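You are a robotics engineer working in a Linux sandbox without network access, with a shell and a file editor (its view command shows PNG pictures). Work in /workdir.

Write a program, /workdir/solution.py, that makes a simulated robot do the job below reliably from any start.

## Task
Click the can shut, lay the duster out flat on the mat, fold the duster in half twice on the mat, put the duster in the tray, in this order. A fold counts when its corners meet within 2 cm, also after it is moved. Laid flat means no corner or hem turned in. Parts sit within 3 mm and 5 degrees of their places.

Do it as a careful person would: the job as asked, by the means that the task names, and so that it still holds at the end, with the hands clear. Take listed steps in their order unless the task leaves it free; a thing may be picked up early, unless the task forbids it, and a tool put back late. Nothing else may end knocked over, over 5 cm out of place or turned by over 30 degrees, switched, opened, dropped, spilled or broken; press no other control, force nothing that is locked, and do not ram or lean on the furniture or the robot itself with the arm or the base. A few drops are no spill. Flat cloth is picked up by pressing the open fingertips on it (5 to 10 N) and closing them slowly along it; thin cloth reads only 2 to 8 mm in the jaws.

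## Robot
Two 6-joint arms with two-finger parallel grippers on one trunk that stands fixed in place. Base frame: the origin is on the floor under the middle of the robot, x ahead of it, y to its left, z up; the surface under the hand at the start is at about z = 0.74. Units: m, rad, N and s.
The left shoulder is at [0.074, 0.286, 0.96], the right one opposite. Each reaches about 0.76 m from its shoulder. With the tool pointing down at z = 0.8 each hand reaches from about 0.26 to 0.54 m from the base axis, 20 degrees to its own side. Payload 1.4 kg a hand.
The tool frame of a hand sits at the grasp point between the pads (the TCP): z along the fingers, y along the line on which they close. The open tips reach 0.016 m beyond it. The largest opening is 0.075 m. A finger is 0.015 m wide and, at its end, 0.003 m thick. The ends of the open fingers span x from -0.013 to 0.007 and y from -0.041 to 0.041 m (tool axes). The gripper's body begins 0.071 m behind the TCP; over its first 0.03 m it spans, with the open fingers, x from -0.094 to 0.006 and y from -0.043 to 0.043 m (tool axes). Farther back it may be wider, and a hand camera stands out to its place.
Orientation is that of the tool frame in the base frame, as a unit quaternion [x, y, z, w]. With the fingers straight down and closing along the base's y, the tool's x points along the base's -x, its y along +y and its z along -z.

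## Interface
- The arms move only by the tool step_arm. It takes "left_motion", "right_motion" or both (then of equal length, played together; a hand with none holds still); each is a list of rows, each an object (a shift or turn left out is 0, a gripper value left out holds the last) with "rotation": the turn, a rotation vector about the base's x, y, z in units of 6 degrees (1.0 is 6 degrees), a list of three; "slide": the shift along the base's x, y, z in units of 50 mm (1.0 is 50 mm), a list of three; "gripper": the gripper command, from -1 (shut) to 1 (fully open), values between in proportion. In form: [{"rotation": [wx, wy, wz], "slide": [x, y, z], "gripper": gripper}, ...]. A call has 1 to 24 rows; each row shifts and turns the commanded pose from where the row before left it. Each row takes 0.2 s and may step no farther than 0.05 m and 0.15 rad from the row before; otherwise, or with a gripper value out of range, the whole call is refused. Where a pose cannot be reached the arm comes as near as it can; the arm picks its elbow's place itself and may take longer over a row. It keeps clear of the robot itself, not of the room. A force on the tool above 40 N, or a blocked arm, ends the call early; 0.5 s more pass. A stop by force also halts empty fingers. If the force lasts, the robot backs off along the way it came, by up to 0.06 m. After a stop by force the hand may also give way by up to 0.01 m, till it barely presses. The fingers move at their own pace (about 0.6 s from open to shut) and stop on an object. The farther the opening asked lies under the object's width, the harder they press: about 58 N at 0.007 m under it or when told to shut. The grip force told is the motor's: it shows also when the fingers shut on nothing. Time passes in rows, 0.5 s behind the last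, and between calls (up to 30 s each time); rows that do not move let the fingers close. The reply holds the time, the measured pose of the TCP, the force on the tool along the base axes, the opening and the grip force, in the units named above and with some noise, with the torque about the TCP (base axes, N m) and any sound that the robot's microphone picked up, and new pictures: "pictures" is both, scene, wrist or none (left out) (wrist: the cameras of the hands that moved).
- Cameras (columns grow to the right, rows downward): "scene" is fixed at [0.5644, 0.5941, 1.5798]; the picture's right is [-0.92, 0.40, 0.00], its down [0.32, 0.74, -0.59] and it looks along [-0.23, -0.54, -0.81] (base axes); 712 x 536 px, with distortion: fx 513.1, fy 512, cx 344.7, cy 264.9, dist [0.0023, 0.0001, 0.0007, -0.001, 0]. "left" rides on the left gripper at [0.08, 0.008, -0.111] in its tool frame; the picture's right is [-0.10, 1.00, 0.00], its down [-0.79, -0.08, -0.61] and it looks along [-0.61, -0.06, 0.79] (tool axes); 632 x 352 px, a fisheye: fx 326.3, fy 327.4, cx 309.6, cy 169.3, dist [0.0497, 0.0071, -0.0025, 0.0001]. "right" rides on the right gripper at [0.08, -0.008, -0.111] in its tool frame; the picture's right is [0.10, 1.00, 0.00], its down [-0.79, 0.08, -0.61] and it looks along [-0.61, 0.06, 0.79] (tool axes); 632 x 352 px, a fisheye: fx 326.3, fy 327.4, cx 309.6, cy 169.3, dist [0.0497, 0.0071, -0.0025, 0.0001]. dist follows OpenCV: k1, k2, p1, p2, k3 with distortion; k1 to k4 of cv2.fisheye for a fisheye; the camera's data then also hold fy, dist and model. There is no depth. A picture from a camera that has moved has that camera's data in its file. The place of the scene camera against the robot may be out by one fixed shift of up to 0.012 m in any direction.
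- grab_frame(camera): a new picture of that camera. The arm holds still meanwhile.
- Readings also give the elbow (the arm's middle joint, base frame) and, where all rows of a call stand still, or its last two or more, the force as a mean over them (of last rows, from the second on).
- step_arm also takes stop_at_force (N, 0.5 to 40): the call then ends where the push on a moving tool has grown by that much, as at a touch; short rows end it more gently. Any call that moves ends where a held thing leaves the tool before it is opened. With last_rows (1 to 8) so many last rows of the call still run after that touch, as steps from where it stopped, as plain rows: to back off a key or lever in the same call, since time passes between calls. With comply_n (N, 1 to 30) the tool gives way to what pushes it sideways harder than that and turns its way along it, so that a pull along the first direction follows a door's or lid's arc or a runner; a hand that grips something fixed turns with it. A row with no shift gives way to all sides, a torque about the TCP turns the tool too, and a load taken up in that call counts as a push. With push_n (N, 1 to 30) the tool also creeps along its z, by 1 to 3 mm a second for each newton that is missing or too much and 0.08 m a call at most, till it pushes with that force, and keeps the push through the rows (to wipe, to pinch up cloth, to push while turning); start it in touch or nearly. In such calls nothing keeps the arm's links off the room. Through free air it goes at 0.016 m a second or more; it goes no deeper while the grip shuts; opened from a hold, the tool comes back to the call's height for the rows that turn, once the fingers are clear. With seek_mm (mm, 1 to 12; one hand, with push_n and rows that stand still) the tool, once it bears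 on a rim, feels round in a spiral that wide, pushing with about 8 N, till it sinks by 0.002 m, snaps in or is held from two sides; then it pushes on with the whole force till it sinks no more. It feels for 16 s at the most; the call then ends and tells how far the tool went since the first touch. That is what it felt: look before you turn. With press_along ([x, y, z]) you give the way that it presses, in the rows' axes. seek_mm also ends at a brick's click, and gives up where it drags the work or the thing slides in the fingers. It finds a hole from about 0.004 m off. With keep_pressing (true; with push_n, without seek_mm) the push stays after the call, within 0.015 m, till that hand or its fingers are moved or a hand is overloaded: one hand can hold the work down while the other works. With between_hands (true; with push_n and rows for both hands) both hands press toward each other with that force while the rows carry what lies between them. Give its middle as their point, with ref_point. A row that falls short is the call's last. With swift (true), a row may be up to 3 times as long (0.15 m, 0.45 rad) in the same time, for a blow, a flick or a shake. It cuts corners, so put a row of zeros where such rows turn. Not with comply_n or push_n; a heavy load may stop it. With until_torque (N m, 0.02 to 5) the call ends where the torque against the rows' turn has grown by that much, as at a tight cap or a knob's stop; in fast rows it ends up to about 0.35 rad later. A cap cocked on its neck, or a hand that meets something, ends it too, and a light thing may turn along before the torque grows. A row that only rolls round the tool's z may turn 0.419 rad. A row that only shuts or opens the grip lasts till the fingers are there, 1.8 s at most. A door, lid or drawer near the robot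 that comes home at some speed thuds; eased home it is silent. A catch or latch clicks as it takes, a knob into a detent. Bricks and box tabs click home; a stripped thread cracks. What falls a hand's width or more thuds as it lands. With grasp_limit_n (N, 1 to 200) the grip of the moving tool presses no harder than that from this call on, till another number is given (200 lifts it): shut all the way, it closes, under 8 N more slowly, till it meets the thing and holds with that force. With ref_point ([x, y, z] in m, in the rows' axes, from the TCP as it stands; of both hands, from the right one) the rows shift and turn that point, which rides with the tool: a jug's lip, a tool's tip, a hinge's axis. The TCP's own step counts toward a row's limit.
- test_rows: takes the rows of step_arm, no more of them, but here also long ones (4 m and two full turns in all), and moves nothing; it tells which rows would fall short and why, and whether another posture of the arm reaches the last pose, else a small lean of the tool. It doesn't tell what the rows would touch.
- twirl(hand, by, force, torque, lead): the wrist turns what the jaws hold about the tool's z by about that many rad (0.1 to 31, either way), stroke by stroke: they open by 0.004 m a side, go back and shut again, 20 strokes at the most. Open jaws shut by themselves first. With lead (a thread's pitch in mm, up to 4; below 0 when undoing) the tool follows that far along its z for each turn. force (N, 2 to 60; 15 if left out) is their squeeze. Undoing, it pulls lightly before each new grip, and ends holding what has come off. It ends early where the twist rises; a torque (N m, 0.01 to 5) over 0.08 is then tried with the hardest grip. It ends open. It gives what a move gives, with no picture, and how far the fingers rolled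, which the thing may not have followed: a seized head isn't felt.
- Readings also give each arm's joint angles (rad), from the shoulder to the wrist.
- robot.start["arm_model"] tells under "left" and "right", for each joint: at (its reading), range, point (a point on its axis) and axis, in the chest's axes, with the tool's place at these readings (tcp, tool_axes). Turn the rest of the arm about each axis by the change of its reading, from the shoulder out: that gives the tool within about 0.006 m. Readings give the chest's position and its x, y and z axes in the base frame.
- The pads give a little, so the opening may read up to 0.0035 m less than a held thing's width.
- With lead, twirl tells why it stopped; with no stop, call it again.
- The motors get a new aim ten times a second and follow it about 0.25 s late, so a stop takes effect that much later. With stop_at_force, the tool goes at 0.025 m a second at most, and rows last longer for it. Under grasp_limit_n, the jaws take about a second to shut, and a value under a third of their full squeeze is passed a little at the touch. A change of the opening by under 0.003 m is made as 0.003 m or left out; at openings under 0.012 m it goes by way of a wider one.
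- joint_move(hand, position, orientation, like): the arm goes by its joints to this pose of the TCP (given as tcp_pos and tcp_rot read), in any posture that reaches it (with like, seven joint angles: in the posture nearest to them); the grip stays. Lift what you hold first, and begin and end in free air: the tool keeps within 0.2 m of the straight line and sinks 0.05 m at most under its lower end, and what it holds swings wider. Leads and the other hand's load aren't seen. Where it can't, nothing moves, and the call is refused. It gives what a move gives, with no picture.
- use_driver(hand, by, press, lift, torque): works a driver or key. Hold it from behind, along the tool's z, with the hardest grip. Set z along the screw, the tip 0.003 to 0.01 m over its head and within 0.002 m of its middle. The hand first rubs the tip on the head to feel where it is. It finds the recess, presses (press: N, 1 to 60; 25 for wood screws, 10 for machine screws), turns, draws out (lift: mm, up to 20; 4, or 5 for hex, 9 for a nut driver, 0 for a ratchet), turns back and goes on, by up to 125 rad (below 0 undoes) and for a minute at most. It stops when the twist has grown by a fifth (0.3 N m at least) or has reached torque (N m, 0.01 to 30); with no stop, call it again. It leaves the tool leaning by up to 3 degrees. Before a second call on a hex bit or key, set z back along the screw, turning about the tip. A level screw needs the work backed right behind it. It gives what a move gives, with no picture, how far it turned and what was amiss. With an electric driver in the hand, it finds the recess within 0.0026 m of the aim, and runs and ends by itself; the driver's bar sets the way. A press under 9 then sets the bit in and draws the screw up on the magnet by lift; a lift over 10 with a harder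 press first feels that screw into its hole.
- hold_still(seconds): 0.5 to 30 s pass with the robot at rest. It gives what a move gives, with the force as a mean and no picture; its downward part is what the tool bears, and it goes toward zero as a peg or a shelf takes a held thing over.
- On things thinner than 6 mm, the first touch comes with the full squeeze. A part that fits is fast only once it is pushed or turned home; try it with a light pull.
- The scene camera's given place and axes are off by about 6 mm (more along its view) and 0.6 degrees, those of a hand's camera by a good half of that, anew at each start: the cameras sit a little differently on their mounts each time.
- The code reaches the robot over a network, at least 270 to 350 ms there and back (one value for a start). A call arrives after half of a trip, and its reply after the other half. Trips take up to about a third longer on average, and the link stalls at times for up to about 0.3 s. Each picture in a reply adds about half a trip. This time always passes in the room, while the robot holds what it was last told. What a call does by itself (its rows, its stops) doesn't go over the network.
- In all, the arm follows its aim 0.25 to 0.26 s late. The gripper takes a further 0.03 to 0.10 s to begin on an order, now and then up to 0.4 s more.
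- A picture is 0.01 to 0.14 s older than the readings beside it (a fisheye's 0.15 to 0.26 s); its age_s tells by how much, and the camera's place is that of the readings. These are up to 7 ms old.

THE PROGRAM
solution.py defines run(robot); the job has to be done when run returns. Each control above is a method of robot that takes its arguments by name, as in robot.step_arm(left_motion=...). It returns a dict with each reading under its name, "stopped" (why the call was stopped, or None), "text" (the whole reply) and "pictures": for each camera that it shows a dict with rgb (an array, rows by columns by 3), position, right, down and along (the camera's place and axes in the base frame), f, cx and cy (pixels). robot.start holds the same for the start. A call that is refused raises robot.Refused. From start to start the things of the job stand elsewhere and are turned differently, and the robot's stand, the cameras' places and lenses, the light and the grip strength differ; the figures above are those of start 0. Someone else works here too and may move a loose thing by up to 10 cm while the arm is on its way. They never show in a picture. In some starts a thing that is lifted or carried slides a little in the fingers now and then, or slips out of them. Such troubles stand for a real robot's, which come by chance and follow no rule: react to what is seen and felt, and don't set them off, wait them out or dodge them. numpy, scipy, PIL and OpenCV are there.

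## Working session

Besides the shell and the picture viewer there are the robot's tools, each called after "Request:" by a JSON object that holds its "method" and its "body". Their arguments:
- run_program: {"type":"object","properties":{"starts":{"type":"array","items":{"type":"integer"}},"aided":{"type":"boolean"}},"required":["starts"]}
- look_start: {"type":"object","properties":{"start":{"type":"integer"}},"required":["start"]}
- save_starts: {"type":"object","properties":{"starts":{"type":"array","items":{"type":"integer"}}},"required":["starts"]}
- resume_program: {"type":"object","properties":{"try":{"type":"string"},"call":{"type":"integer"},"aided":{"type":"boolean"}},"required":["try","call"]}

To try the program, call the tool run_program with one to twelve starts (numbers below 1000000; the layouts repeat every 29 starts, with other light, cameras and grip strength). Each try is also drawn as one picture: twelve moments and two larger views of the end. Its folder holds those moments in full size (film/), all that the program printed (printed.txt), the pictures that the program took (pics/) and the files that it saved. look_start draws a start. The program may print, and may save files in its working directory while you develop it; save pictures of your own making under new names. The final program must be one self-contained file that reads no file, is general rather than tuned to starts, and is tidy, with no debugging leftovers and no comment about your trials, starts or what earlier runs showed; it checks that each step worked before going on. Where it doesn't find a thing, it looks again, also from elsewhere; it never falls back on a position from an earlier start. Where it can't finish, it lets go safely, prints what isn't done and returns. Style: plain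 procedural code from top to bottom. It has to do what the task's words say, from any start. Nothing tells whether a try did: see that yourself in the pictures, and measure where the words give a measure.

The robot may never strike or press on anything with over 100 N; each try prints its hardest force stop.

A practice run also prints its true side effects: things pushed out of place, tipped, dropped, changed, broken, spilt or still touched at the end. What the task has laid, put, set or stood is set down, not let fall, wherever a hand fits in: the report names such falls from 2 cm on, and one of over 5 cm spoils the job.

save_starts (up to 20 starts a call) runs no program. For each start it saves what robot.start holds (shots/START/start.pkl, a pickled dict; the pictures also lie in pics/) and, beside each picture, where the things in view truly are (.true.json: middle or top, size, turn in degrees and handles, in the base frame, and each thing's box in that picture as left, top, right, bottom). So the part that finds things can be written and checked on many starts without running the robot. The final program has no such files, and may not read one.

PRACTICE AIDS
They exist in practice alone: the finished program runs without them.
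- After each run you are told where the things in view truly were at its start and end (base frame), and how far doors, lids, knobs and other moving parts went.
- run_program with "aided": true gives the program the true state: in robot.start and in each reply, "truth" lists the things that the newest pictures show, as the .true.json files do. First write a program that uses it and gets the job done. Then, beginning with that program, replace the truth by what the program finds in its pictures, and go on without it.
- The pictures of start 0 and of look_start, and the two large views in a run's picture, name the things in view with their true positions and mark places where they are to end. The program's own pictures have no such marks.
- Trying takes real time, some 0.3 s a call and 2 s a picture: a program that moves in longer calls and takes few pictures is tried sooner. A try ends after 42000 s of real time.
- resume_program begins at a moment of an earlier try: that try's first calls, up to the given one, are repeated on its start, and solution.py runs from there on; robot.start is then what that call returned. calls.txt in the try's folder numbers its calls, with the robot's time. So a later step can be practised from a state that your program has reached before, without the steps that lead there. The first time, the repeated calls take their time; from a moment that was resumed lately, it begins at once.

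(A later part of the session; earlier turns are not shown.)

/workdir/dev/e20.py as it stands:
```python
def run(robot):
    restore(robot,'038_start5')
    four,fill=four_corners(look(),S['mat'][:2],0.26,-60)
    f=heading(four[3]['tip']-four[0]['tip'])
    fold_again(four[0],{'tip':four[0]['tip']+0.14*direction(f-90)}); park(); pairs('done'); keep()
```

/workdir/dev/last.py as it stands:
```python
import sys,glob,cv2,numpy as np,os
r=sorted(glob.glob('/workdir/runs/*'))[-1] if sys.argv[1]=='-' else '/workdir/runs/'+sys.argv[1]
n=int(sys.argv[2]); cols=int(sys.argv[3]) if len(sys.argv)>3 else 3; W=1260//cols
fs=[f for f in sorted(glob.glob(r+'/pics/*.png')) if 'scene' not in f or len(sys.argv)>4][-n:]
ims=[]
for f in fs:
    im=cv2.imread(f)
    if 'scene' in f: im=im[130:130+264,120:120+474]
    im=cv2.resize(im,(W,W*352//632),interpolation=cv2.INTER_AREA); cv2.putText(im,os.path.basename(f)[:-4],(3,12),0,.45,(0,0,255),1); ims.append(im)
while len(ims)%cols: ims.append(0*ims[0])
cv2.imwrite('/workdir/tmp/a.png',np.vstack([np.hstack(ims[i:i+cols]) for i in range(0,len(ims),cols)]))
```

Request:
{"method": "resume_program", "body": {"try": "038_start5", "call": 114, "aided": true}}

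```text
start 5: the program ran to its end; ended at 301 s after 35 calls; force stops 0; side effects: none; picture: runs/039_start5/film.png
truly, at the start (base frame, m): wax can middle [0.385, -0.018, 0.759], turned 49.0 degrees; wax can lid middle [0.328, -0.136, 0.746], turned 102.0 degrees; duster middle [0.566, -0.032, 0.761], its own corners [[0.52, 0.029, 0.741], [0.477, -0.042, 0.762], [0.624, -0.02, 0.742], [0.635, 0.037, 0.754]], 22% lying open; mat top [0.46, 0.205, 0.74], turned -90.0 degrees; tray top [0.529, 0.399, 0.744], turned -69.0 degrees; crayon middle [0.371, -0.261, 0.748], turned -20.0 degrees; tray middle [0.529, 0.399, 0.755], turned -69.0 degrees
truly, at the end (base frame, m): wax can middle [0.385, -0.018, 0.759], turned 49.0 degrees; wax can lid middle [0.328, -0.136, 0.746], turned 102.0 degrees; duster middle [0.428, 0.201, 0.748], its own corners [[0.364, 0.271, 0.741], [0.334, 0.222, 0.762], [0.339, 0.215, 0.765], [0.362, 0.26, 0.747]], 26% lying open; mat top [0.46, 0.205, 0.74], turned -90.0 degrees; tray top [0.503, 0.522, 0.744], turned -90.0 degrees; crayon middle [0.371, -0.261, 0.748], turned -20.0 degrees; blue shorts middle [0.475, -0.525, 0.766], its own corners (two of the hem, then the upper outer ends) [[0.503, -0.448, 0.741], [0.511, -0.625, 0.741], [0.47, -0.514, 0.761], [0.5, -0.505, 0.768]], the middle of its top edge [0.515, -0.454, 0.765], 21% lying open; tray middle [0.503, 0.522, 0.755], turned -90.0 degrees
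 pinch left yaw -15 lean -0 z 1.2 o 3.0
A open 0.46 top 0.773 [[509, 312, 9], [278, 162, 25], [287, 158, 30], [510, 310, 1]] [28, 1, 27, 1, 27, 28]
A up open 0.45 top 0.779 [[504, 311, 9], [263, 183, 33], [273, 189, 38], [504, 309, 1]] [27, 1, 26, 1, 26, 27]
[0.288 0.095] 48.77818683082858 0.08384260907194513
 pinch right yaw 14 lean -0 z 2.5 o 2.2
B open 0.43 top 0.779 [[504, 311, 9], [263, 181, 33], [273, 188, 38], [505, 309, 1]] [27, 1, 26, 1, 26, 28]
span 0.07510296905521772
hang open 0.11 top 1.064 [[293, 276, 80], [247, 201, 310], [255, 202, 319], [287, 254, 72]] [25, 1, 25, 2, 25, 25]
half open 0.34 top 0.857 [[366, 269, 1], [506, 264, 107], [516, 264, 115], [365, 257, 7]] [18, 1, 19, 1, 19, 17]
back open 0.25 top 0.791 [[366, 269, 1], [343, 225, 42], [352, 225, 49], [364, 257, 7]] [6, 1, 5, 1, 7, 5]
right [(array([0.394, 0.125]), 108, 1)]
left []
done open 0.26 top 0.773 [[366, 270, 1], [336, 221, 22], [341, 214, 25], [364, 259, 7]] [6, 1, 5, 1, 7, 5]
```

```bash
cd /workdir/dev; python3 last.py - 16 4 s; cut -c1-300 ../runs/039_start5/log.txt | grep -v "settle<lower" | tail -n +7
```

```text
259 fold_again<run l [274 179  21] d[ 9 -1  9] y30 p-9 r-36.4 f[ 1  0 -2] o3.0  
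264 travel<hover r [311  73  87] d[ -3   0 -17] y30 p1 r0.4 f[0 1 0] o39.7  
266 lower<pinch r [295  99  22] d[2 6 6] y15 p-0 r-0.3 f[-1 -4  0] o39.7  
270 lower<pinch r [299 108  16] d[-3  0  0] y14 p1 r0.6 f[1 0 2] o39.7  
276 pinch<fold_again r [296 104   3] d[-1  3 -9] y14 p0 r0.3 f[-3 -5  4] o39.7  
279 shut<pinch r [295 106   3] d[-1  1 -9] y14 p0 r0.5 f[-2 -6  7] o2.2  
280 pinch<fold_again r [296 106   4] d[-1  1 16] y14 p0 r0.5 f[2 3 3] o2.2  
283 fold_again<run l [311 207 143] d[-1 10  7] y16 p3 r-20.2 f[ 2 -2 -2] o3.0 r [361 129 119] d[ 3 -2 31] y50 p19 r18.8 f[0 3 0] o2.2  
286 sweep<lay_folded l [265 195 301] d[3 6 9] y-4 p15 r-24.8 f[ 0 -2 -2] o3.0 r [297 108 286] d[-2 -9 24] y39 p20 r26.4 f[ 0  2 -2] o2.2  
291 sweep<lay_folded l [519 261  92] d[ 5  9 -2] y0 p4 r-18.3 f[-6  0  0] o3.0 r [541 165  79] d[11  3 11] y48 p49 r20.9 f[-5 -3  1] o2.2  
295 sweep<lay_folded l [354 220  29] d[6 6 6] y0 p2 r-18.9 f[ 4 -1 -2] o3.0 r [389 128  30] d[-2 -3  5] y35 p14 r21.3 f[-5 -3  1] o2.2  
300 travel<park l [214 405 222] d[6 5 8] y21 p-2 r-0.7 f[ 0  0 -1] o74.5 r [ 217 -412  210] d[ 3  2 20] y-20 p0 r0.1 f[-2  2 -2] o74.8  
```

View /workdir/tmp/a.png

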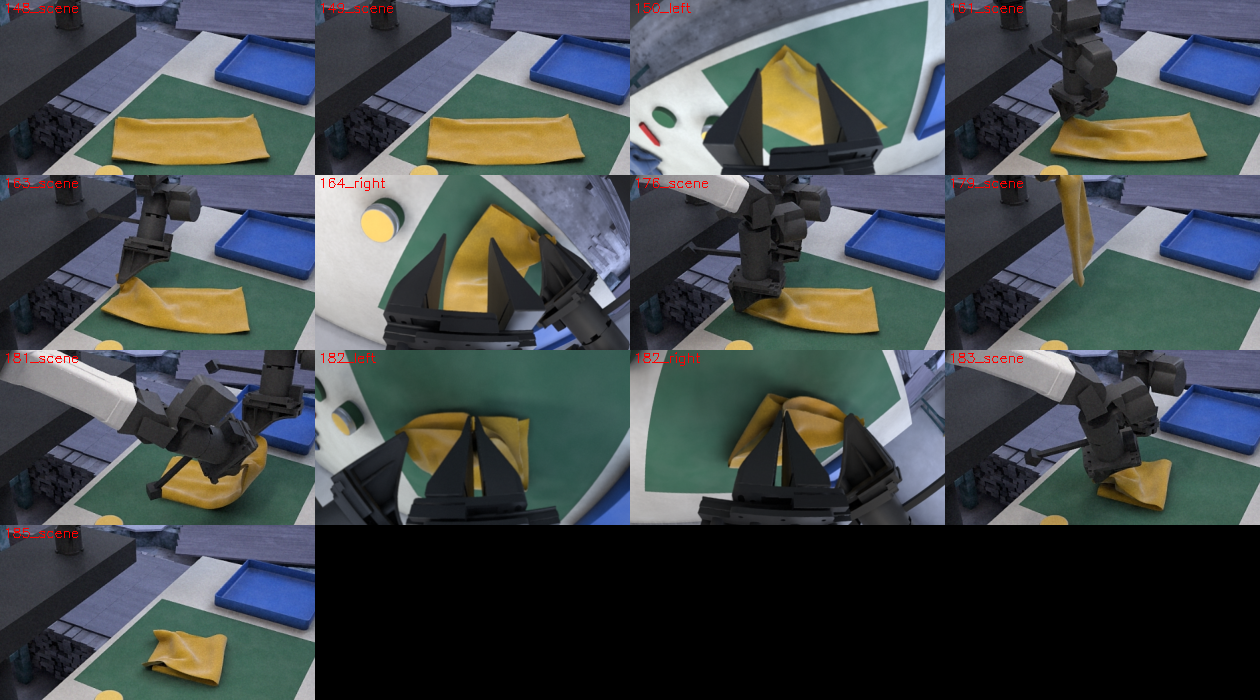

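```bash
cd /workdir/dev; ls -la; wc -l core.py things.py can.py tray.py see.py cloth.py fold.py dbg.py e18.py e20.py; cat mk.sh
```

```text
total 212
drwxr-xr-x 2 agent agent  4096 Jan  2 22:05 .
drwxr-xr-x 9 agent agent  4096 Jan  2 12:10 ..
-rw-r--r-- 1 agent agent   971 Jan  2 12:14 b2.py
-rw-r--r-- 1 agent agent  4801 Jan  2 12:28 base.py
-rw-r--r-- 1 agent agent  5214 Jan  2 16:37 can.py
-rw-r--r-- 1 agent agent  7434 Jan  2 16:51 cloth.py
-rw-r--r-- 1 agent agent 23836 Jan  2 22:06 core.py
-rw-r--r-- 1 agent agent  3361 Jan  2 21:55 dbg.py
-rw-r--r-- 1 agent agent  1242 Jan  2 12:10 e1.py
-rw-r--r-- 1 agent agent   801 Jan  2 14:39 e10.py
-rw-r--r-- 1 agent agent  2311 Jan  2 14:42 e11.py
-rw-r--r-- 1 agent agent  1741 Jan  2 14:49 e12.py
-rw-r--r-- 1 agent agent  2057 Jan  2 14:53 e13.py
-rw-r--r-- 1 agent agent  2374 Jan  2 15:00 e14.py
-rw-r--r-- 1 agent agent   271 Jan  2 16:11 e15.py
-rw-r--r-- 1 agent agent   787 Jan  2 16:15 e16.py
-rw-r--r-- 1 agent agent   193 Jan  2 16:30 e17.py
-rw-r--r-- 1 agent agent   736 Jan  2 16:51 e18.py
-rw-r--r-- 1 agent agent  1980 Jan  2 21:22 e19.py
-rw-r--r-- 1 agent agent  1233 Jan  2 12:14 e2.py
-rw-r--r-- 1 agent agent   249 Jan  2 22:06 e20.py
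-rw-r--r-- 1 agent agent  1119 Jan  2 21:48 e21.py
-rw-r--r-- 1 agent agent  1548 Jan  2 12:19 e3.py
-rw-r--r-- 1 agent agent  1001 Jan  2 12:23 e4.py
-rw-r--r-- 1 agent agent   994 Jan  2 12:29 e5.py
-rw-r--r-- 1 agent agent  1167 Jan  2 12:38 e6.py
-rw-r--r-- 1 agent agent   678 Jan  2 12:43 e7.py
-rw-r--r-- 1 agent agent  1328 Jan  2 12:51 e8.py
-rw-r--r-- 1 agent agent   751 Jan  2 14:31 e9.py
-rw-r--r-- 1 agent agent  4989 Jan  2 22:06 fold.py
-rw-r--r-- 1 agent agent  1279 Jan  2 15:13 laid.py
-rw-r--r-- 1 agent agent   697 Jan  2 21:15 last.py
-rwxr-xr-x 1 agent agent   731 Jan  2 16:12 mk.sh
-rw-r--r-- 1 agent agent  3188 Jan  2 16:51 off.py
-rw-r--r-- 1 agent agent  3972 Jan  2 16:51 see.py
-rw-r--r-- 1 agent agent  1032 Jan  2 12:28 sheet.py
-rw-r--r-- 1 agent agent   626 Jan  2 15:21 t1.py
-rw-r--r-- 1 agent agent   585 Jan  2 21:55 t2.py
-rw-r--r-- 1 agent agent   354 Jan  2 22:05 t3.py
-rw-r--r-- 1 agent agent  4757 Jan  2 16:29 things.py
-rw-r--r-- 1 agent agent  3076 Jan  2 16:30 tray.py
-rw-r--r-- 1 agent agent  2680 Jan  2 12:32 vis0.py
-rw-r--r-- 1 agent agent  1377 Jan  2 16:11 x.py
  559 core.py
   96 things.py
  115 can.py
   67 tray.py
   72 see.py
  161 cloth.py
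   89 fold.py
   48 dbg.py
   15 e18.py
    5 e20.py
 1227 total
#!/bin/bash
cd /workdir/dev; cat "$@" > ../solution.py; python3 - <<'P'
import ast,builtins,collections
src=open('/workdir/solution.py').read(); t=ast.parse(src)
c=collections.Counter(n.name for n in t.body if isinstance(n,ast.FunctionDef))
print('dups',[k for k,v in c.items() if v>1])
g={}; exec(src,g)
import symtable
def walk(s):
    for y in s.get_symbols():
        if y.is_global() and y.is_referenced() and y.get_name() not in g and not hasattr(builtins,y.get_name()): print('undefined',y.get_name(),'in',s.get_name())
        if s.get_type()=='function' and y.is_local() and y.get_name() in c: print('shadow',y.get_name(),'in',s.get_name())
    for k in s.get_children(): walk(k)
walk(symtable.symtable(src,'s','exec'))
P
```

```bash
cd /workdir/dev; cat core.py
```

```text
import cv2
import numpy as np
from scipy.optimize import least_squares
from scipy.spatial.transform import Rotation

HANDS = ("left", "right")
SIDE = {"left": 1.0, "right": -1.0}
OTHER = {"left": "right", "right": "left"}
UP = np.array([0.0, 0.0, 1.0])
TABLE = 0.74
OPEN = 0.075
DOWN_TOOL = np.diag([-1.0, 1.0, -1.0])
TIP = np.array([0.003, 0.0, 0.016])
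ERROR_TERMS = 24

S = {}


# ---------------------------------------------------------------- geometry

def unit(v):
    v = np.asarray(v, float)
    return v / (np.linalg.norm(v) + 1e-12)


def length(v):
    return float(np.linalg.norm(v))


def rot(v):
    return cv2.Rodrigues(np.asarray(v, float))[0]


def rotvec(R):
    return Rotation.from_matrix(R).as_rotvec()


def heading(v):
    return float(np.degrees(np.arctan2(v[1], v[0])))


def direction(degrees):
    return np.array([np.cos(np.radians(degrees)), np.sin(np.radians(degrees))])


def wrap(degrees, period=360.0):
    return (degrees + period / 2) % period - period / 2


def above(xy, level):
    return np.array([xy[0], xy[1], TABLE + level])


# ---------------------------------------------------------------- arm model

def tool(yaw, pitch=0.0):
    """Fingers down, turned by yaw and leaning forward by pitch (degrees)."""
    return rot([0, 0, np.radians(yaw)]) @ rot([0, -np.radians(pitch), 0]) @ DOWN_TOOL


def shoulder(hand):
    return np.array([0.06, 0.3 * SIDE[hand], 0.96])


def arm_chain(hand, p, R):
    """Joint points and axes for a TCP pose, and how far it is from the arm's limits."""
    upper, fore = 0.264, 0.2523
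    wrist = p - 0.044 * R[:, 0] - 0.1663 * R[:, 2]
    w = wrist - shoulder(hand)
    Z = rot([0, 0, np.arctan2(w[1], w[0])])
    M = Z.T @ R @ DOWN_TOOL
    pitch, side, roll = np.arctan2(M[0, 2], M[2, 2]), -np.arcsin(np.clip(M[1, 2], -1, 1)), np.arctan2(M[1, 0], M[1, 1])
    x, z = np.hypot(w[0], w[1]) - 0.02 + 0.074 * np.sin(pitch), w[2] + 0.074 * np.cos(pitch)
    span = np.hypot(x, z)
    bend = np.arccos(np.clip((span ** 2 - upper ** 2 - fore ** 2) / (2 * upper * fore), -1, 1))
    lift = np.arctan2(x, z) - np.arctan2(fore * np.sin(bend), upper + fore * np.cos(bend))
    elbow = bend + 0.2402
    room = min((upper + fore - span) * 8, 3.054 - elbow, 1.536 - abs(pitch + np.pi - lift - elbow),
               1.536 - abs(side), 2.059 - abs(roll), lift + 1.2)
    P = Z @ rot([0, pitch, 0])
    top = shoulder(hand) + 0.02 * Z[:, 0]
    points = [shoulder(hand), top, top + upper * Z @ [np.sin(lift), 0, np.cos(lift)], wrist + 0.074 * P[:, 2], wrist, wrist]
    return np.array(points), np.array([UP, Z[:, 1], Z[:, 1], Z[:, 1], P[:, 0], R[:, 2]]), room


def error_basis(hand, p, R):
    """Turn and shift of the tool for each kind of error: joint zeros, mounts, sag and link lengths."""
    points, axes, _ = arm_chain(hand, p, R)
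    joint = np.c_[axes, np.cross(axes, p - points)]
    sag = np.sum(axes * np.cross(p - 0.04 * R[:, 0] - 0.13 * R[:, 2] - points, -UP), axis=1)
    eye, none = np.eye(3), np.zeros((3, 3))
    links = np.diff(points[1:5], axis=0)
    return np.vstack([0.03 * joint,
                      0.012 * np.c_[eye, np.cross(eye, p - points[0])][:2], 0.007 * np.c_[none, eye],
                      0.008 * np.c_[R.T, none], 0.005 * np.c_[none, R.T],
                      0.1 * (joint * sag[:, None])[1:5],
                      0.003 * np.c_[none, links / np.linalg.norm(links, axis=1, keepdims=True)]]).T


def read_pose(hand, reply=None):
    reply = reply or S["reply"]
    return np.array(reply[hand + "_tcp_pos"], float), Rotation.from_quat(reply[hand + "_tcp_rot"]).as_matrix()


def to_true(hand, p, R):
    """Where the fingertips truly are when the arm reads this pose."""
    e = error_basis(hand, p, R) @ S["error"][hand]
    R = rot(e[:3]) @ R
    return p + e[3:] + R @ (TIP + S["tip"][hand]), R


def to_read(hand, tip, R):
    p, Q = tip - R @ TIP, R
    for _ in range(3):
        e = error_basis(hand, p, Q) @ S["error"][hand]
        p, Q = tip - e[3:] - R @ (TIP + S["tip"][hand]), rot(-e[:3]) @ R
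    return p, Q


def pose(hand):
    return to_true(hand, *read_pose(hand))


def aim(hand):
    return to_true(hand, *S["aim"][hand])


def hand_points(tip, R, width):
    """Points on the fingers, the gripper's body and, last, the camera."""
    fingers = [(x, side * (width / 2 + 0.003 + 0.27 * s), -s) for s in (0, 0.015, 0.03, 0.05, 0.07) for side in (-1, 1)
               for x in (0.004, -0.006 - 0.45 * s, -0.016 - 0.9 * s)]
    body = [(x, y, -s) for x in (0.005, -0.045, -0.097) for y in (-0.05, 0, 0.05) for s in (0.087, 0.13, 0.18)]
    return tip + np.array(fingers + body + [(0.04, 0, -0.135), (0.08, 0, -0.121)]) @ R.T


def clearance(points, posts):
    """The least distance from points to upright posts given by their tops."""
    d = points[:, None] - posts[None]
    d[..., 2] = np.maximum(d[..., 2], 0)
    return float(np.sqrt((d ** 2).sum(2).min())) if len(posts) else 1.0


def margin(hand, tip, R):
    """How easily a pose is reached: below 0 not at all, from 0.2 on freely. The robot's own beam and post count."""
    p, Q = to_read(hand, np.asarray(tip, float), R)
    points = hand_points(p + Q @ TIP, Q, OPEN)
    beam = np.maximum(points[:, 0] - 0.172, points[:, 2] - 0.86).min()
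    post = length((points[-1] - shoulder(hand))[:2]) - 0.095
    return min(arm_chain(hand, p, Q)[2], 16 * beam, 16 * post)


def easiest(hand, tip, turns):
    """The first of these turns that the arm reaches with ease, or else the best."""
    tip, best = np.asarray(tip, float), None
    for R in turns:
        room = min(margin(hand, tip, R), 0.2)
        if best is None or room > best[0]:
            best = room, R
        if room >= 0.2:
            break
    return tip, best[1]


def posed(hand, tip, yaw, lean=0.0, most=35.0):
    """A pose at this point with both fingertips level, leaning as nearly as it can by lean."""
    return easiest(hand, tip, (tool(yaw, pitch) for pitch in sorted(np.arange(-20, most + 0.1, 2.5), key=lambda pitch: abs(pitch - lean))))


def reaching(hand, tip, R):
    """A pose at this point, turned like R but leaning away from the shoulder as far as the arm needs."""
    outward = heading(tip - shoulder(hand))
    return easiest(hand, tip, (tool(outward, tilt) @ tool(outward).T @ R for tilt in np.arange(0, 70, 2.5)))


# ---------------------------------------------------------------- motion

def line(hand, start, goal, step=0.03, rows=None):
    """Poses along a straight way; the wrist rolls the way round that it can."""
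    (p0, R0), (p1, R1) = start, goal
    y0, y1 = (heading(p - shoulder(hand)) + wrap(heading(R[:, 1]) - 90 - heading(p - shoulder(hand))) for p, R in (start, goal))
    L0, L1 = tool(y0).T @ R0, tool(y1).T @ R1
    lean = rotvec(L1 @ L0.T)
    rows = rows or max(1, int(np.ceil(max(length(p1 - p0) / step, np.hypot(length(lean), np.radians(y1 - y0)) / 0.13))))
    return [(p0 + (p1 - p0) * t, tool(y0 + (y1 - y0) * t) @ rot(lean * t) @ L0) for t in np.arange(1, rows + 1) / rows]


def play(paths, widths=None, **options):
    """Send true fingertip poses, one a row (None holds still), with the openings wanted in each row."""
    widths = widths or {}
    count = max(len(path) for path in paths.values())
    for first in range(0, count, 24):
        motions, last = {}, min(count, first + 24)
        for hand, path in paths.items():
            rows = motions[hand + "_motion"] = []
            for k in range(first, last):
                p0, R0 = S["aim"][hand]
                p, R = to_read(hand, *path[k]) if k < len(path) and path[k] is not None else (p0, R0)
                slide, turn = p - p0, rotvec(R @ R0.T)
                slide, turn = slide * min(1, 0.0495 / (length(slide) + 1e-9)), turn * min(1, 0.148 / (length(turn) + 1e-9))
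                rows.append({"slide": (slide / 0.05).tolist(), "rotation": (turn / np.radians(6)).tolist()})
                if hand in widths:
                    width = np.atleast_1d(widths[hand])
                    rows[-1]["gripper"] = float(np.clip(2 * width[min(k, len(width) - 1)] / OPEN - 1, -1, 1))
                S["aim"][hand] = p0 + slide, rot(turn) @ R0
        extra = {k: v for k, v in options.items() if k != "pictures" or last == count}
        S["reply"] = S["robot"].step_arm(**motions, **extra)
        S["heard"] += str(S["reply"].get("heard") or "")
        short = [hand for hand in paths if S["reply"]["stopped"] or hand + " hand out of reach" in S["reply"]["text"]]
        for hand in short:
            S["aim"][hand] = read_pose(hand)
        if short:
            return False
        if "push_n" in options:
            for hand in paths:
                S["aim"][hand][0][2] = read_pose(hand)[0][2] - options["push_n"] / 800
    return True


def move(goals, step=0.04, widths=None, rest=0, **options):
    """Straight lines to the goals, all hands arriving together."""
    starts = {hand: aim(hand) for hand in goals}
    rows = max(len(line(hand, starts[hand], goals[hand], step)) for hand in goals)
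    return play({hand: line(hand, starts[hand], goals[hand], rows=rows) + [None] * rest for hand in goals}, widths, **options)


def shift(hands, offset, step=0.03, **options):
    return move({hand: (aim(hand)[0] + offset, aim(hand)[1]) for hand in hands}, step, **options)


def grip(hands, widths, **options):
    return play({hand: [None] * len(widths) for hand in hands}, {hand: widths for hand in hands}, **options)


def opening(hand):
    return S["reply"][hand + "_opening"]


def height(hand):
    return pose(hand)[0][2] - TABLE


def settle(places, tolerance=0.002, tries=3, loose=0.008):
    """Make up for the joints' friction till the fingertips read at these places."""
    for _ in range(tries):
        off = {hand: places[hand] - pose(hand)[0] for hand in places}
        if not tolerance < max(map(length, off.values())) < 0.03:
            break
        move({hand: (aim(hand)[0] + off[hand], aim(hand)[1]) for hand in places}, rest=1)
    return max(length(places[hand] - pose(hand)[0]) for hand in places) < loose


def lower(goals, **options):
    """Come down the last few centimetres onto the goals, straight from above."""
    move({hand: (p + 0.02 * UP, R) for hand, (p, R) in goals.items()}, 0.015, rest=1, **options)
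    if not settle({hand: p + 0.018 * UP for hand, (p, R) in goals.items()}, 0.003, 2, loose=0.015):
        return False
    return shift(goals, -0.016 * UP, 0.006, rest=1) and settle({hand: p for hand, (p, R) in goals.items()})


def travel(goals, level=0.12, widths=None, **options):
    """Go to the goals over the top of everything on the table."""
    paths = {}
    for hand, (p, R) in goals.items():
        here = aim(hand)
        rise = (above(here[0], level), here[1]) if here[0][2] < TABLE + level - 0.01 else here
        over = (above(p, level), R) if p[2] < TABLE + level - 0.01 else (p, R)
        paths[hand] = line(hand, here, rise, 0.035) + line(hand, rise, over, 0.045) + line(hand, over, (p, R), 0.025) + [None] * 2
    arrived = play(paths, widths, **options)
    for hand, goal in goals.items():
        if length(pose(hand)[0] - aim(hand)[0]) > 0.012 and margin(hand, *goal) > 0.05:
            S["aim"][hand] = read_pose(hand)[0], S["aim"][hand][1]
    return arrived


def shut(hands, rows=3, **options):
    """Close the fingers; true if each hand then holds something."""
    grip(hands, list(np.linspace(max(map(opening, hands)), 0, rows + 1)[1:]), **options)
    for _ in range(3):
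        if S["reply"]["stopped"]:
            grip(hands, [0], **options)
    return holding(hands)


def holding(hands):
    return all(opening(hand) > 0.0003 for hand in hands)


# ---------------------------------------------------------------- cameras

def lens(cam):
    return np.array([cam["f"], cam.get("fy", cam["f"])]), np.array([cam["cx"], cam["cy"]]), np.array(cam.get("dist", [0.0] * 5), float)


def rays(cam, pixels):
    """Unit rays through pixels, in the camera's own axes."""
    f, centre, dist = lens(cam)
    m = (np.asarray(pixels, float).reshape(-1, 2) - centre) / f
    if cam.get("model") == "fisheye":
        bent = angle = np.linalg.norm(m, axis=1) + 1e-9
        for _ in range(6):
            angle = bent / np.polyval(np.r_[dist[3::-1], 1], angle ** 2)
        return np.c_[m * (np.sin(angle) / bent)[:, None], np.cos(angle)]
    d = np.c_[cv2.undistortPoints(m[:, None], np.eye(3), dist)[:, 0], np.ones(len(m))] if len(m) else np.zeros((0, 3))
    return d / np.linalg.norm(d, axis=1, keepdims=True)


def pixels_of(cam, d):
    """Pixels of directions given in the camera's own axes."""
    f, centre, dist = lens(cam)
    if cam.get("model") == "fisheye":
        r = np.hypot(d[:, 0], d[:, 1]) + 1e-12
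        angle = np.minimum(np.arctan2(r, d[:, 2]), 1.6)
        return d[:, :2] * (angle * np.polyval(np.r_[dist[3::-1], 1], angle ** 2) / r)[:, None] * f + centre
    x, y = np.clip(d[:, :2] / np.maximum(d[:, 2:], 1e-3), -2, 2).T
    r2 = x * x + y * y
    k = 1 + dist[0] * r2 + dist[1] * r2 ** 2 + dist[4] * r2 ** 3
    return np.c_[x * k + 2 * dist[2] * x * y + dist[3] * (r2 + 2 * x * x),
                 y * k + 2 * dist[3] * x * y + dist[2] * (r2 + 2 * y * y)] * f + centre


def camera_pose(view, e=None):
    """The camera's true place and axes."""
    if e is None:
        e = view["basis"] @ S["error"][view["name"]]
    E = rot(e[:3])
    return view["pivot"] + e[3:] + E @ (view["position"] - view["pivot"]), E @ view["axes"]


def project(view, points):
    place, axes = camera_pose(view)
    return pixels_of(view, (np.asarray(points, float).reshape(-1, 3) - place) @ axes)


def on_plane(view, pixels, level=0.0):
    """Where pixels lie on a level plane at this height over the table."""
    place, axes = camera_pose(view)
    d = rays(view, pixels) @ axes.T
    return place[:2] + d[:, :2] * ((TABLE + level - place[2]) / np.minimum(d[:, 2], -0.02))[:, None]


def sample(image, pixels):
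    q = np.asarray(pixels, np.float32)
    flat = q.reshape(len(q), -1, 2)
    return cv2.remap(image, flat, None, cv2.INTER_LINEAR, borderMode=cv2.BORDER_REPLICATE).reshape(q.shape[:-1] + image.shape[2:])


def make_view(name, reply, picture):
    """A picture with what is needed to place it, in white-balanced log colours."""
    view = dict(picture, name=name, position=np.array(picture["position"], float))
    u, _, vt = np.linalg.svd(np.array([picture["right"], picture["down"], picture["along"]], float).T)
    view["axes"] = u @ vt
    if name == "scene":
        view["pivot"], view["basis"] = view["position"], np.diag([0.01] * 3 + [0.01] * 3)
    else:
        view["pivot"], view["tool"] = read_pose(name, reply)
        view["basis"], view["opening"] = error_basis(name, view["pivot"], view["tool"]), reply[name + "_opening"]
    x = cv2.GaussianBlur(picture["rgb"].astype(np.float32), (0, 0), 0.8) + 4
    top = x.max(2)
    pale = (x.min(2) > 0.75 * top) & (top > np.percentile(top, 60)) & (top < 250)
    if name not in S["white"] and pale.sum() > 2000:
        S["white"][name] = np.median(x[pale], axis=0)
    white = S["white"].get(name, np.ones(3, np.float32))
    view["log"] = np.log(x * (white.mean() / white)).astype(np.float32)
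    return view


def colour(log, name):
    r, g, b = log.transpose(2, 0, 1)
    if name == "green":
        return (g - r > 0.3) & (g - b > 0.08)
    if name == "greenish":
        return (g - r > 0.08) & (g - b > 0.06)
    if name == "blue":
        return (b - r > 0.55) & (b - g > 0.35)
    return (r - b > 0.33) & (r - g > 0.03) & (r - g < 0.6) & (g - b > 0.17)


def overhead(view, centre, half, level, cell):
    """The picture spread on a level plane: the places of the cells, their colours and which of them it covers."""
    steps = np.arange(-half, half, cell)
    grid = np.stack(np.meshgrid(steps, steps, indexing="ij"), -1) + centre[:2]
    pixels = project(view, np.c_[grid.reshape(-1, 2), np.full(len(steps) ** 2, TABLE + level)]).reshape(grid.shape)
    return grid, sample(view["log"], pixels), np.all((pixels > 1) & (pixels < np.array(view["log"].shape[1::-1]) - 2), axis=-1)


def blobs(mask, smallest):
    """The connected parts of a mask, largest first."""
    count, labels, stats, _ = cv2.connectedComponentsWithStats(mask.astype(np.uint8))
    return [labels == i for i in np.argsort(-stats[1:, 4]) + 1 if stats[i, 4] >= smallest]


def tidy(mask, size=3):
    return cv2.morphologyEx(mask.astype(np.uint8), cv2.MORPH_OPEN, np.ones((size, size), np.uint8)) > 0


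def outline(mask):
    """Border pixels of a mask, and the outward direction at each."""
    contours, _ = cv2.findContours(mask.astype(np.uint8), cv2.RETR_LIST, cv2.CHAIN_APPROX_NONE)
    if not contours:
        return np.zeros((0, 2)), np.zeros((0, 2))
    p = np.vstack(contours)[:, 0]
    soft = cv2.GaussianBlur(mask.astype(np.float32), (0, 0), 2.5)
    n = -np.c_[cv2.Sobel(soft, -1, 1, 0)[p[:, 1], p[:, 0]], cv2.Sobel(soft, -1, 0, 1)[p[:, 1], p[:, 0]]]
    inside = (p.min(1) > 5) & (p[:, 0] < mask.shape[1] - 6) & (p[:, 1] < mask.shape[0] - 6)
    return p[inside].astype(float), (n / (np.linalg.norm(n, axis=1, keepdims=True) + 1e-9))[inside]


def table_border(view, mask):
    """Exact pixels of a dark mask's border where the pale table lies behind it."""
    p, n = outline(mask)
    if not len(p):
        return p
    t = np.arange(-3, 5.1, 0.5)
    r, g, b = sample(view["log"], p[:, None] + n[:, None] * t[:, None]).transpose(2, 0, 1)
    good = (np.abs(r - g)[:, -1] < 0.1) & (np.abs(b - g)[:, -1] < 0.12) & (r[:, -1] - r[:, 0] > 0.7)
    v = np.exp(r)
    share = np.clip((v[:, -1:] - v) / (v[:, -1:] - v[:, :1] + 1e-6), 0, 1)
    return (p + n * (t[0] - 0.25 + 0.5 * share.sum(1))[:, None])[good]


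# ---------------------------------------------------------------- calibration on the mat's edges

def mat_corners(mat=None):
    x, y, turn, a, b = S["mat"] if mat is None else mat
    return np.array([[a, b], [-a, b], [-a, -b], [a, -b]]) @ rot([0, 0, turn])[:2, :2].T + [x, y]


def mat_pixels(view):
    parts = blobs(tidy(colour(view["log"], "green"), 5), 600)
    if not parts:
        return np.zeros((0, 2))
    return table_border(view, np.any([m for m in parts if m.sum() > 0.2 * parts[0].sum()], axis=0))


def edge_misfit(view, x, sides=None):
    """Pixel distances from the seen mat edge to the model; x is the camera's error, then the mat."""
    place, axes = camera_pose(view, x[:6])
    d = view["edge"] @ axes.T
    a = np.c_[mat_corners(x[6:]), np.full(4, TABLE)] - place
    b = np.roll(a, -1, axis=0)
    n = np.cross(a, b)
    n /= np.linalg.norm(n, axis=1, keepdims=True)
    off = d @ n.T
    if sides is None:
        a, b = (v / np.linalg.norm(v, axis=1, keepdims=True) for v in (a, b))
        beyond = np.maximum(0, np.maximum(-d @ np.cross(n, a).T, -d @ np.cross(b, n).T))
        sides = np.argmin(np.hypot(off, beyond), axis=1)
    return off[np.arange(len(d)), sides] * view["f"], sides


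def calibrate(scales=(3.0, 1.5)):
    """Fit the mat, the scene camera and both arms' errors to all mat edges seen so far."""
    spans = {"scene": slice(5, 11), "left": slice(11, 11 + ERROR_TERMS), "right": slice(11 + ERROR_TERMS, None)}
    for scale in scales:
        x = np.r_[S["mat"], S["error"]["scene"], S["error"]["left"], S["error"]["right"]]
        prior = np.r_[np.full(5, 1 / 0.03 ** 2), np.ones(len(x) - 5)]
        H, g = np.diag(prior), prior * (x - np.r_[S["mat_seen"], np.zeros(len(x) - 5)])
        for view in S["edges"]:
            local = np.r_[view["basis"] @ S["error"][view["name"]], S["mat"]]
            r, sides = edge_misfit(view, local)
            J = np.array([edge_misfit(view, local + 1e-5 * e, sides)[0] - r for e in np.eye(11)]).T / 1e-5
            A = np.zeros((len(r), len(x)))
            A[:, :5], A[:, spans[view["name"]]] = J[:, 6:], J[:, :6] @ view["basis"]
            w = (2.0 if view["name"] == "scene" else 0.25) / (1 + (r / scale) ** 2)
            H, g = H + A.T @ (A * w[:, None]), g + A.T @ (w * r)
        x -= np.linalg.solve(H, g)
        S["mat"] = x[:5]
        S["error"] = {name: x[span] for name, span in spans.items()}


def remember_edges(view):
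    edge = mat_pixels(view)
    if len(edge) >= 40:
        edge = edge[np.linspace(0, len(edge) - 1, 200 if view["name"] == "scene" else 48).astype(int)]
        S["edges"].append(dict({k: view[k] for k in ("name", "position", "axes", "pivot", "basis", "f")}, edge=rays(view, edge)))


def views(learn=True):
    """The pictures of the last reply; the mat's edges in them refine the calibration."""
    found = {name: make_view(name, S["reply"], picture) for name, picture in S["reply"].get("pictures", {}).items()}
    if learn:
        for name in HANDS:
            if name in found:
                remember_edges(found[name])
        calibrate()
    return found


def look(name="scene"):
    return make_view(name, S["reply"], S["robot"].grab_frame(camera=name)["pictures"][name])


def find_fingertips(hand, shots):
    """How far the fingertips lie from where the hand's camera expects them."""
    view = shots[0]
    bright = np.max([2.5 * np.exp(v["log"].max(2)) - 1.5 * np.exp(v["log"].min(2)) for v in shots], axis=0)

    def expected(offset):
        tips = view["pivot"] + (offset + [[0.0065, -0.0388, 0.0135], [0.0065, 0.0388, 0.0135]]) @ view["tool"].T
        return pixels_of(view, (tips - view["position"]) @ view["axes"])

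    seen = []
    for u, v in np.round(expected(np.zeros(3))).astype(int):
        patch = cv2.resize(bright[v - 30:v + 45, u - 30:u + 30], None, fx=4, fy=4, interpolation=cv2.INTER_LINEAR)
        dark = blobs(patch < 0.6 * np.percentile(patch, 5) + 0.4 * np.percentile(patch, 50), 1000)
        if not dark or dark[0][0].any():
            return np.zeros(3)
        rows, columns = np.nonzero(dark[0])
        seen.append([u - 30.4 + columns[rows < rows.min() + 8].mean() / 4, v - 30.4 + rows.min() / 4])
    fit = least_squares(lambda d: np.r_[(expected(d) - seen).ravel(), d / 0.008], np.zeros(3))
    return fit.x if length(fit.x) < 0.015 else np.zeros(3)


def begin(robot):
    S.clear()
    S.update(robot=robot, reply=robot.start, edges=[], white={}, heard="", tip={hand: np.zeros(3) for hand in HANDS},
             error={"scene": np.zeros(6), "left": np.zeros(ERROR_TERMS), "right": np.zeros(ERROR_TERMS)})
    S["aim"] = {hand: read_pose(hand) for hand in HANDS}


def find_mat(view):
    if len(mat_pixels(view)) < 200:
        return False
    points = on_plane(view, outline(blobs(tidy(colour(view["log"], "green"), 7), 1)[0])[0])
    centre, size, turn = cv2.minAreaRect(points.astype(np.float32))
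    if abs(wrap(turn, 180)) > 45:
        size = size[::-1]
    S["mat"] = S["mat_seen"] = np.r_[centre, np.radians(wrap(turn, 90)), np.array(size) / 2]
    remember_edges(view)
    calibrate((30, 10, 3))
    return True


def parked(hand):
    return np.array([0.22, 0.41 * SIDE[hand], 0.97]), tool(20 * SIDE[hand])


def park(hands=HANDS):
    travel({hand: parked(hand) for hand in hands}, widths={hand: OPEN for hand in hands})


def survey():
    """Find the mat, then view it with both hands to learn where the arms truly are."""
    park()
    if not find_mat(look()):
        return False
    x, y = S["mat"][:2]
    shots = {hand: [] for hand in HANDS}
    plan = [((-0.20, 0.20, 0.22), 35, 0), ((-0.02, 0.20, 0.13), 75, 10), ((-0.17, 0.13, 0.11), 5, 15), ((-0.10, 0.17, 0.20), 45, 25)]
    for (dx, dy, level), yaw, pitch in plan:
        move({hand: posed(hand, above((max(x + dx, 0.23), y + dy * SIDE[hand]), level), -yaw * SIDE[hand], pitch) for hand in HANDS},
             0.048, rest=2, pictures="wrist")
        for hand, view in views(False).items():
            shots[hand].append(view)
            remember_edges(view)
    calibrate((40, 20, 10, 5, 3, 1.5, 1.5))
    for hand in HANDS:
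        S["tip"][hand] = find_fingertips(hand, shots[hand])
    return True
```

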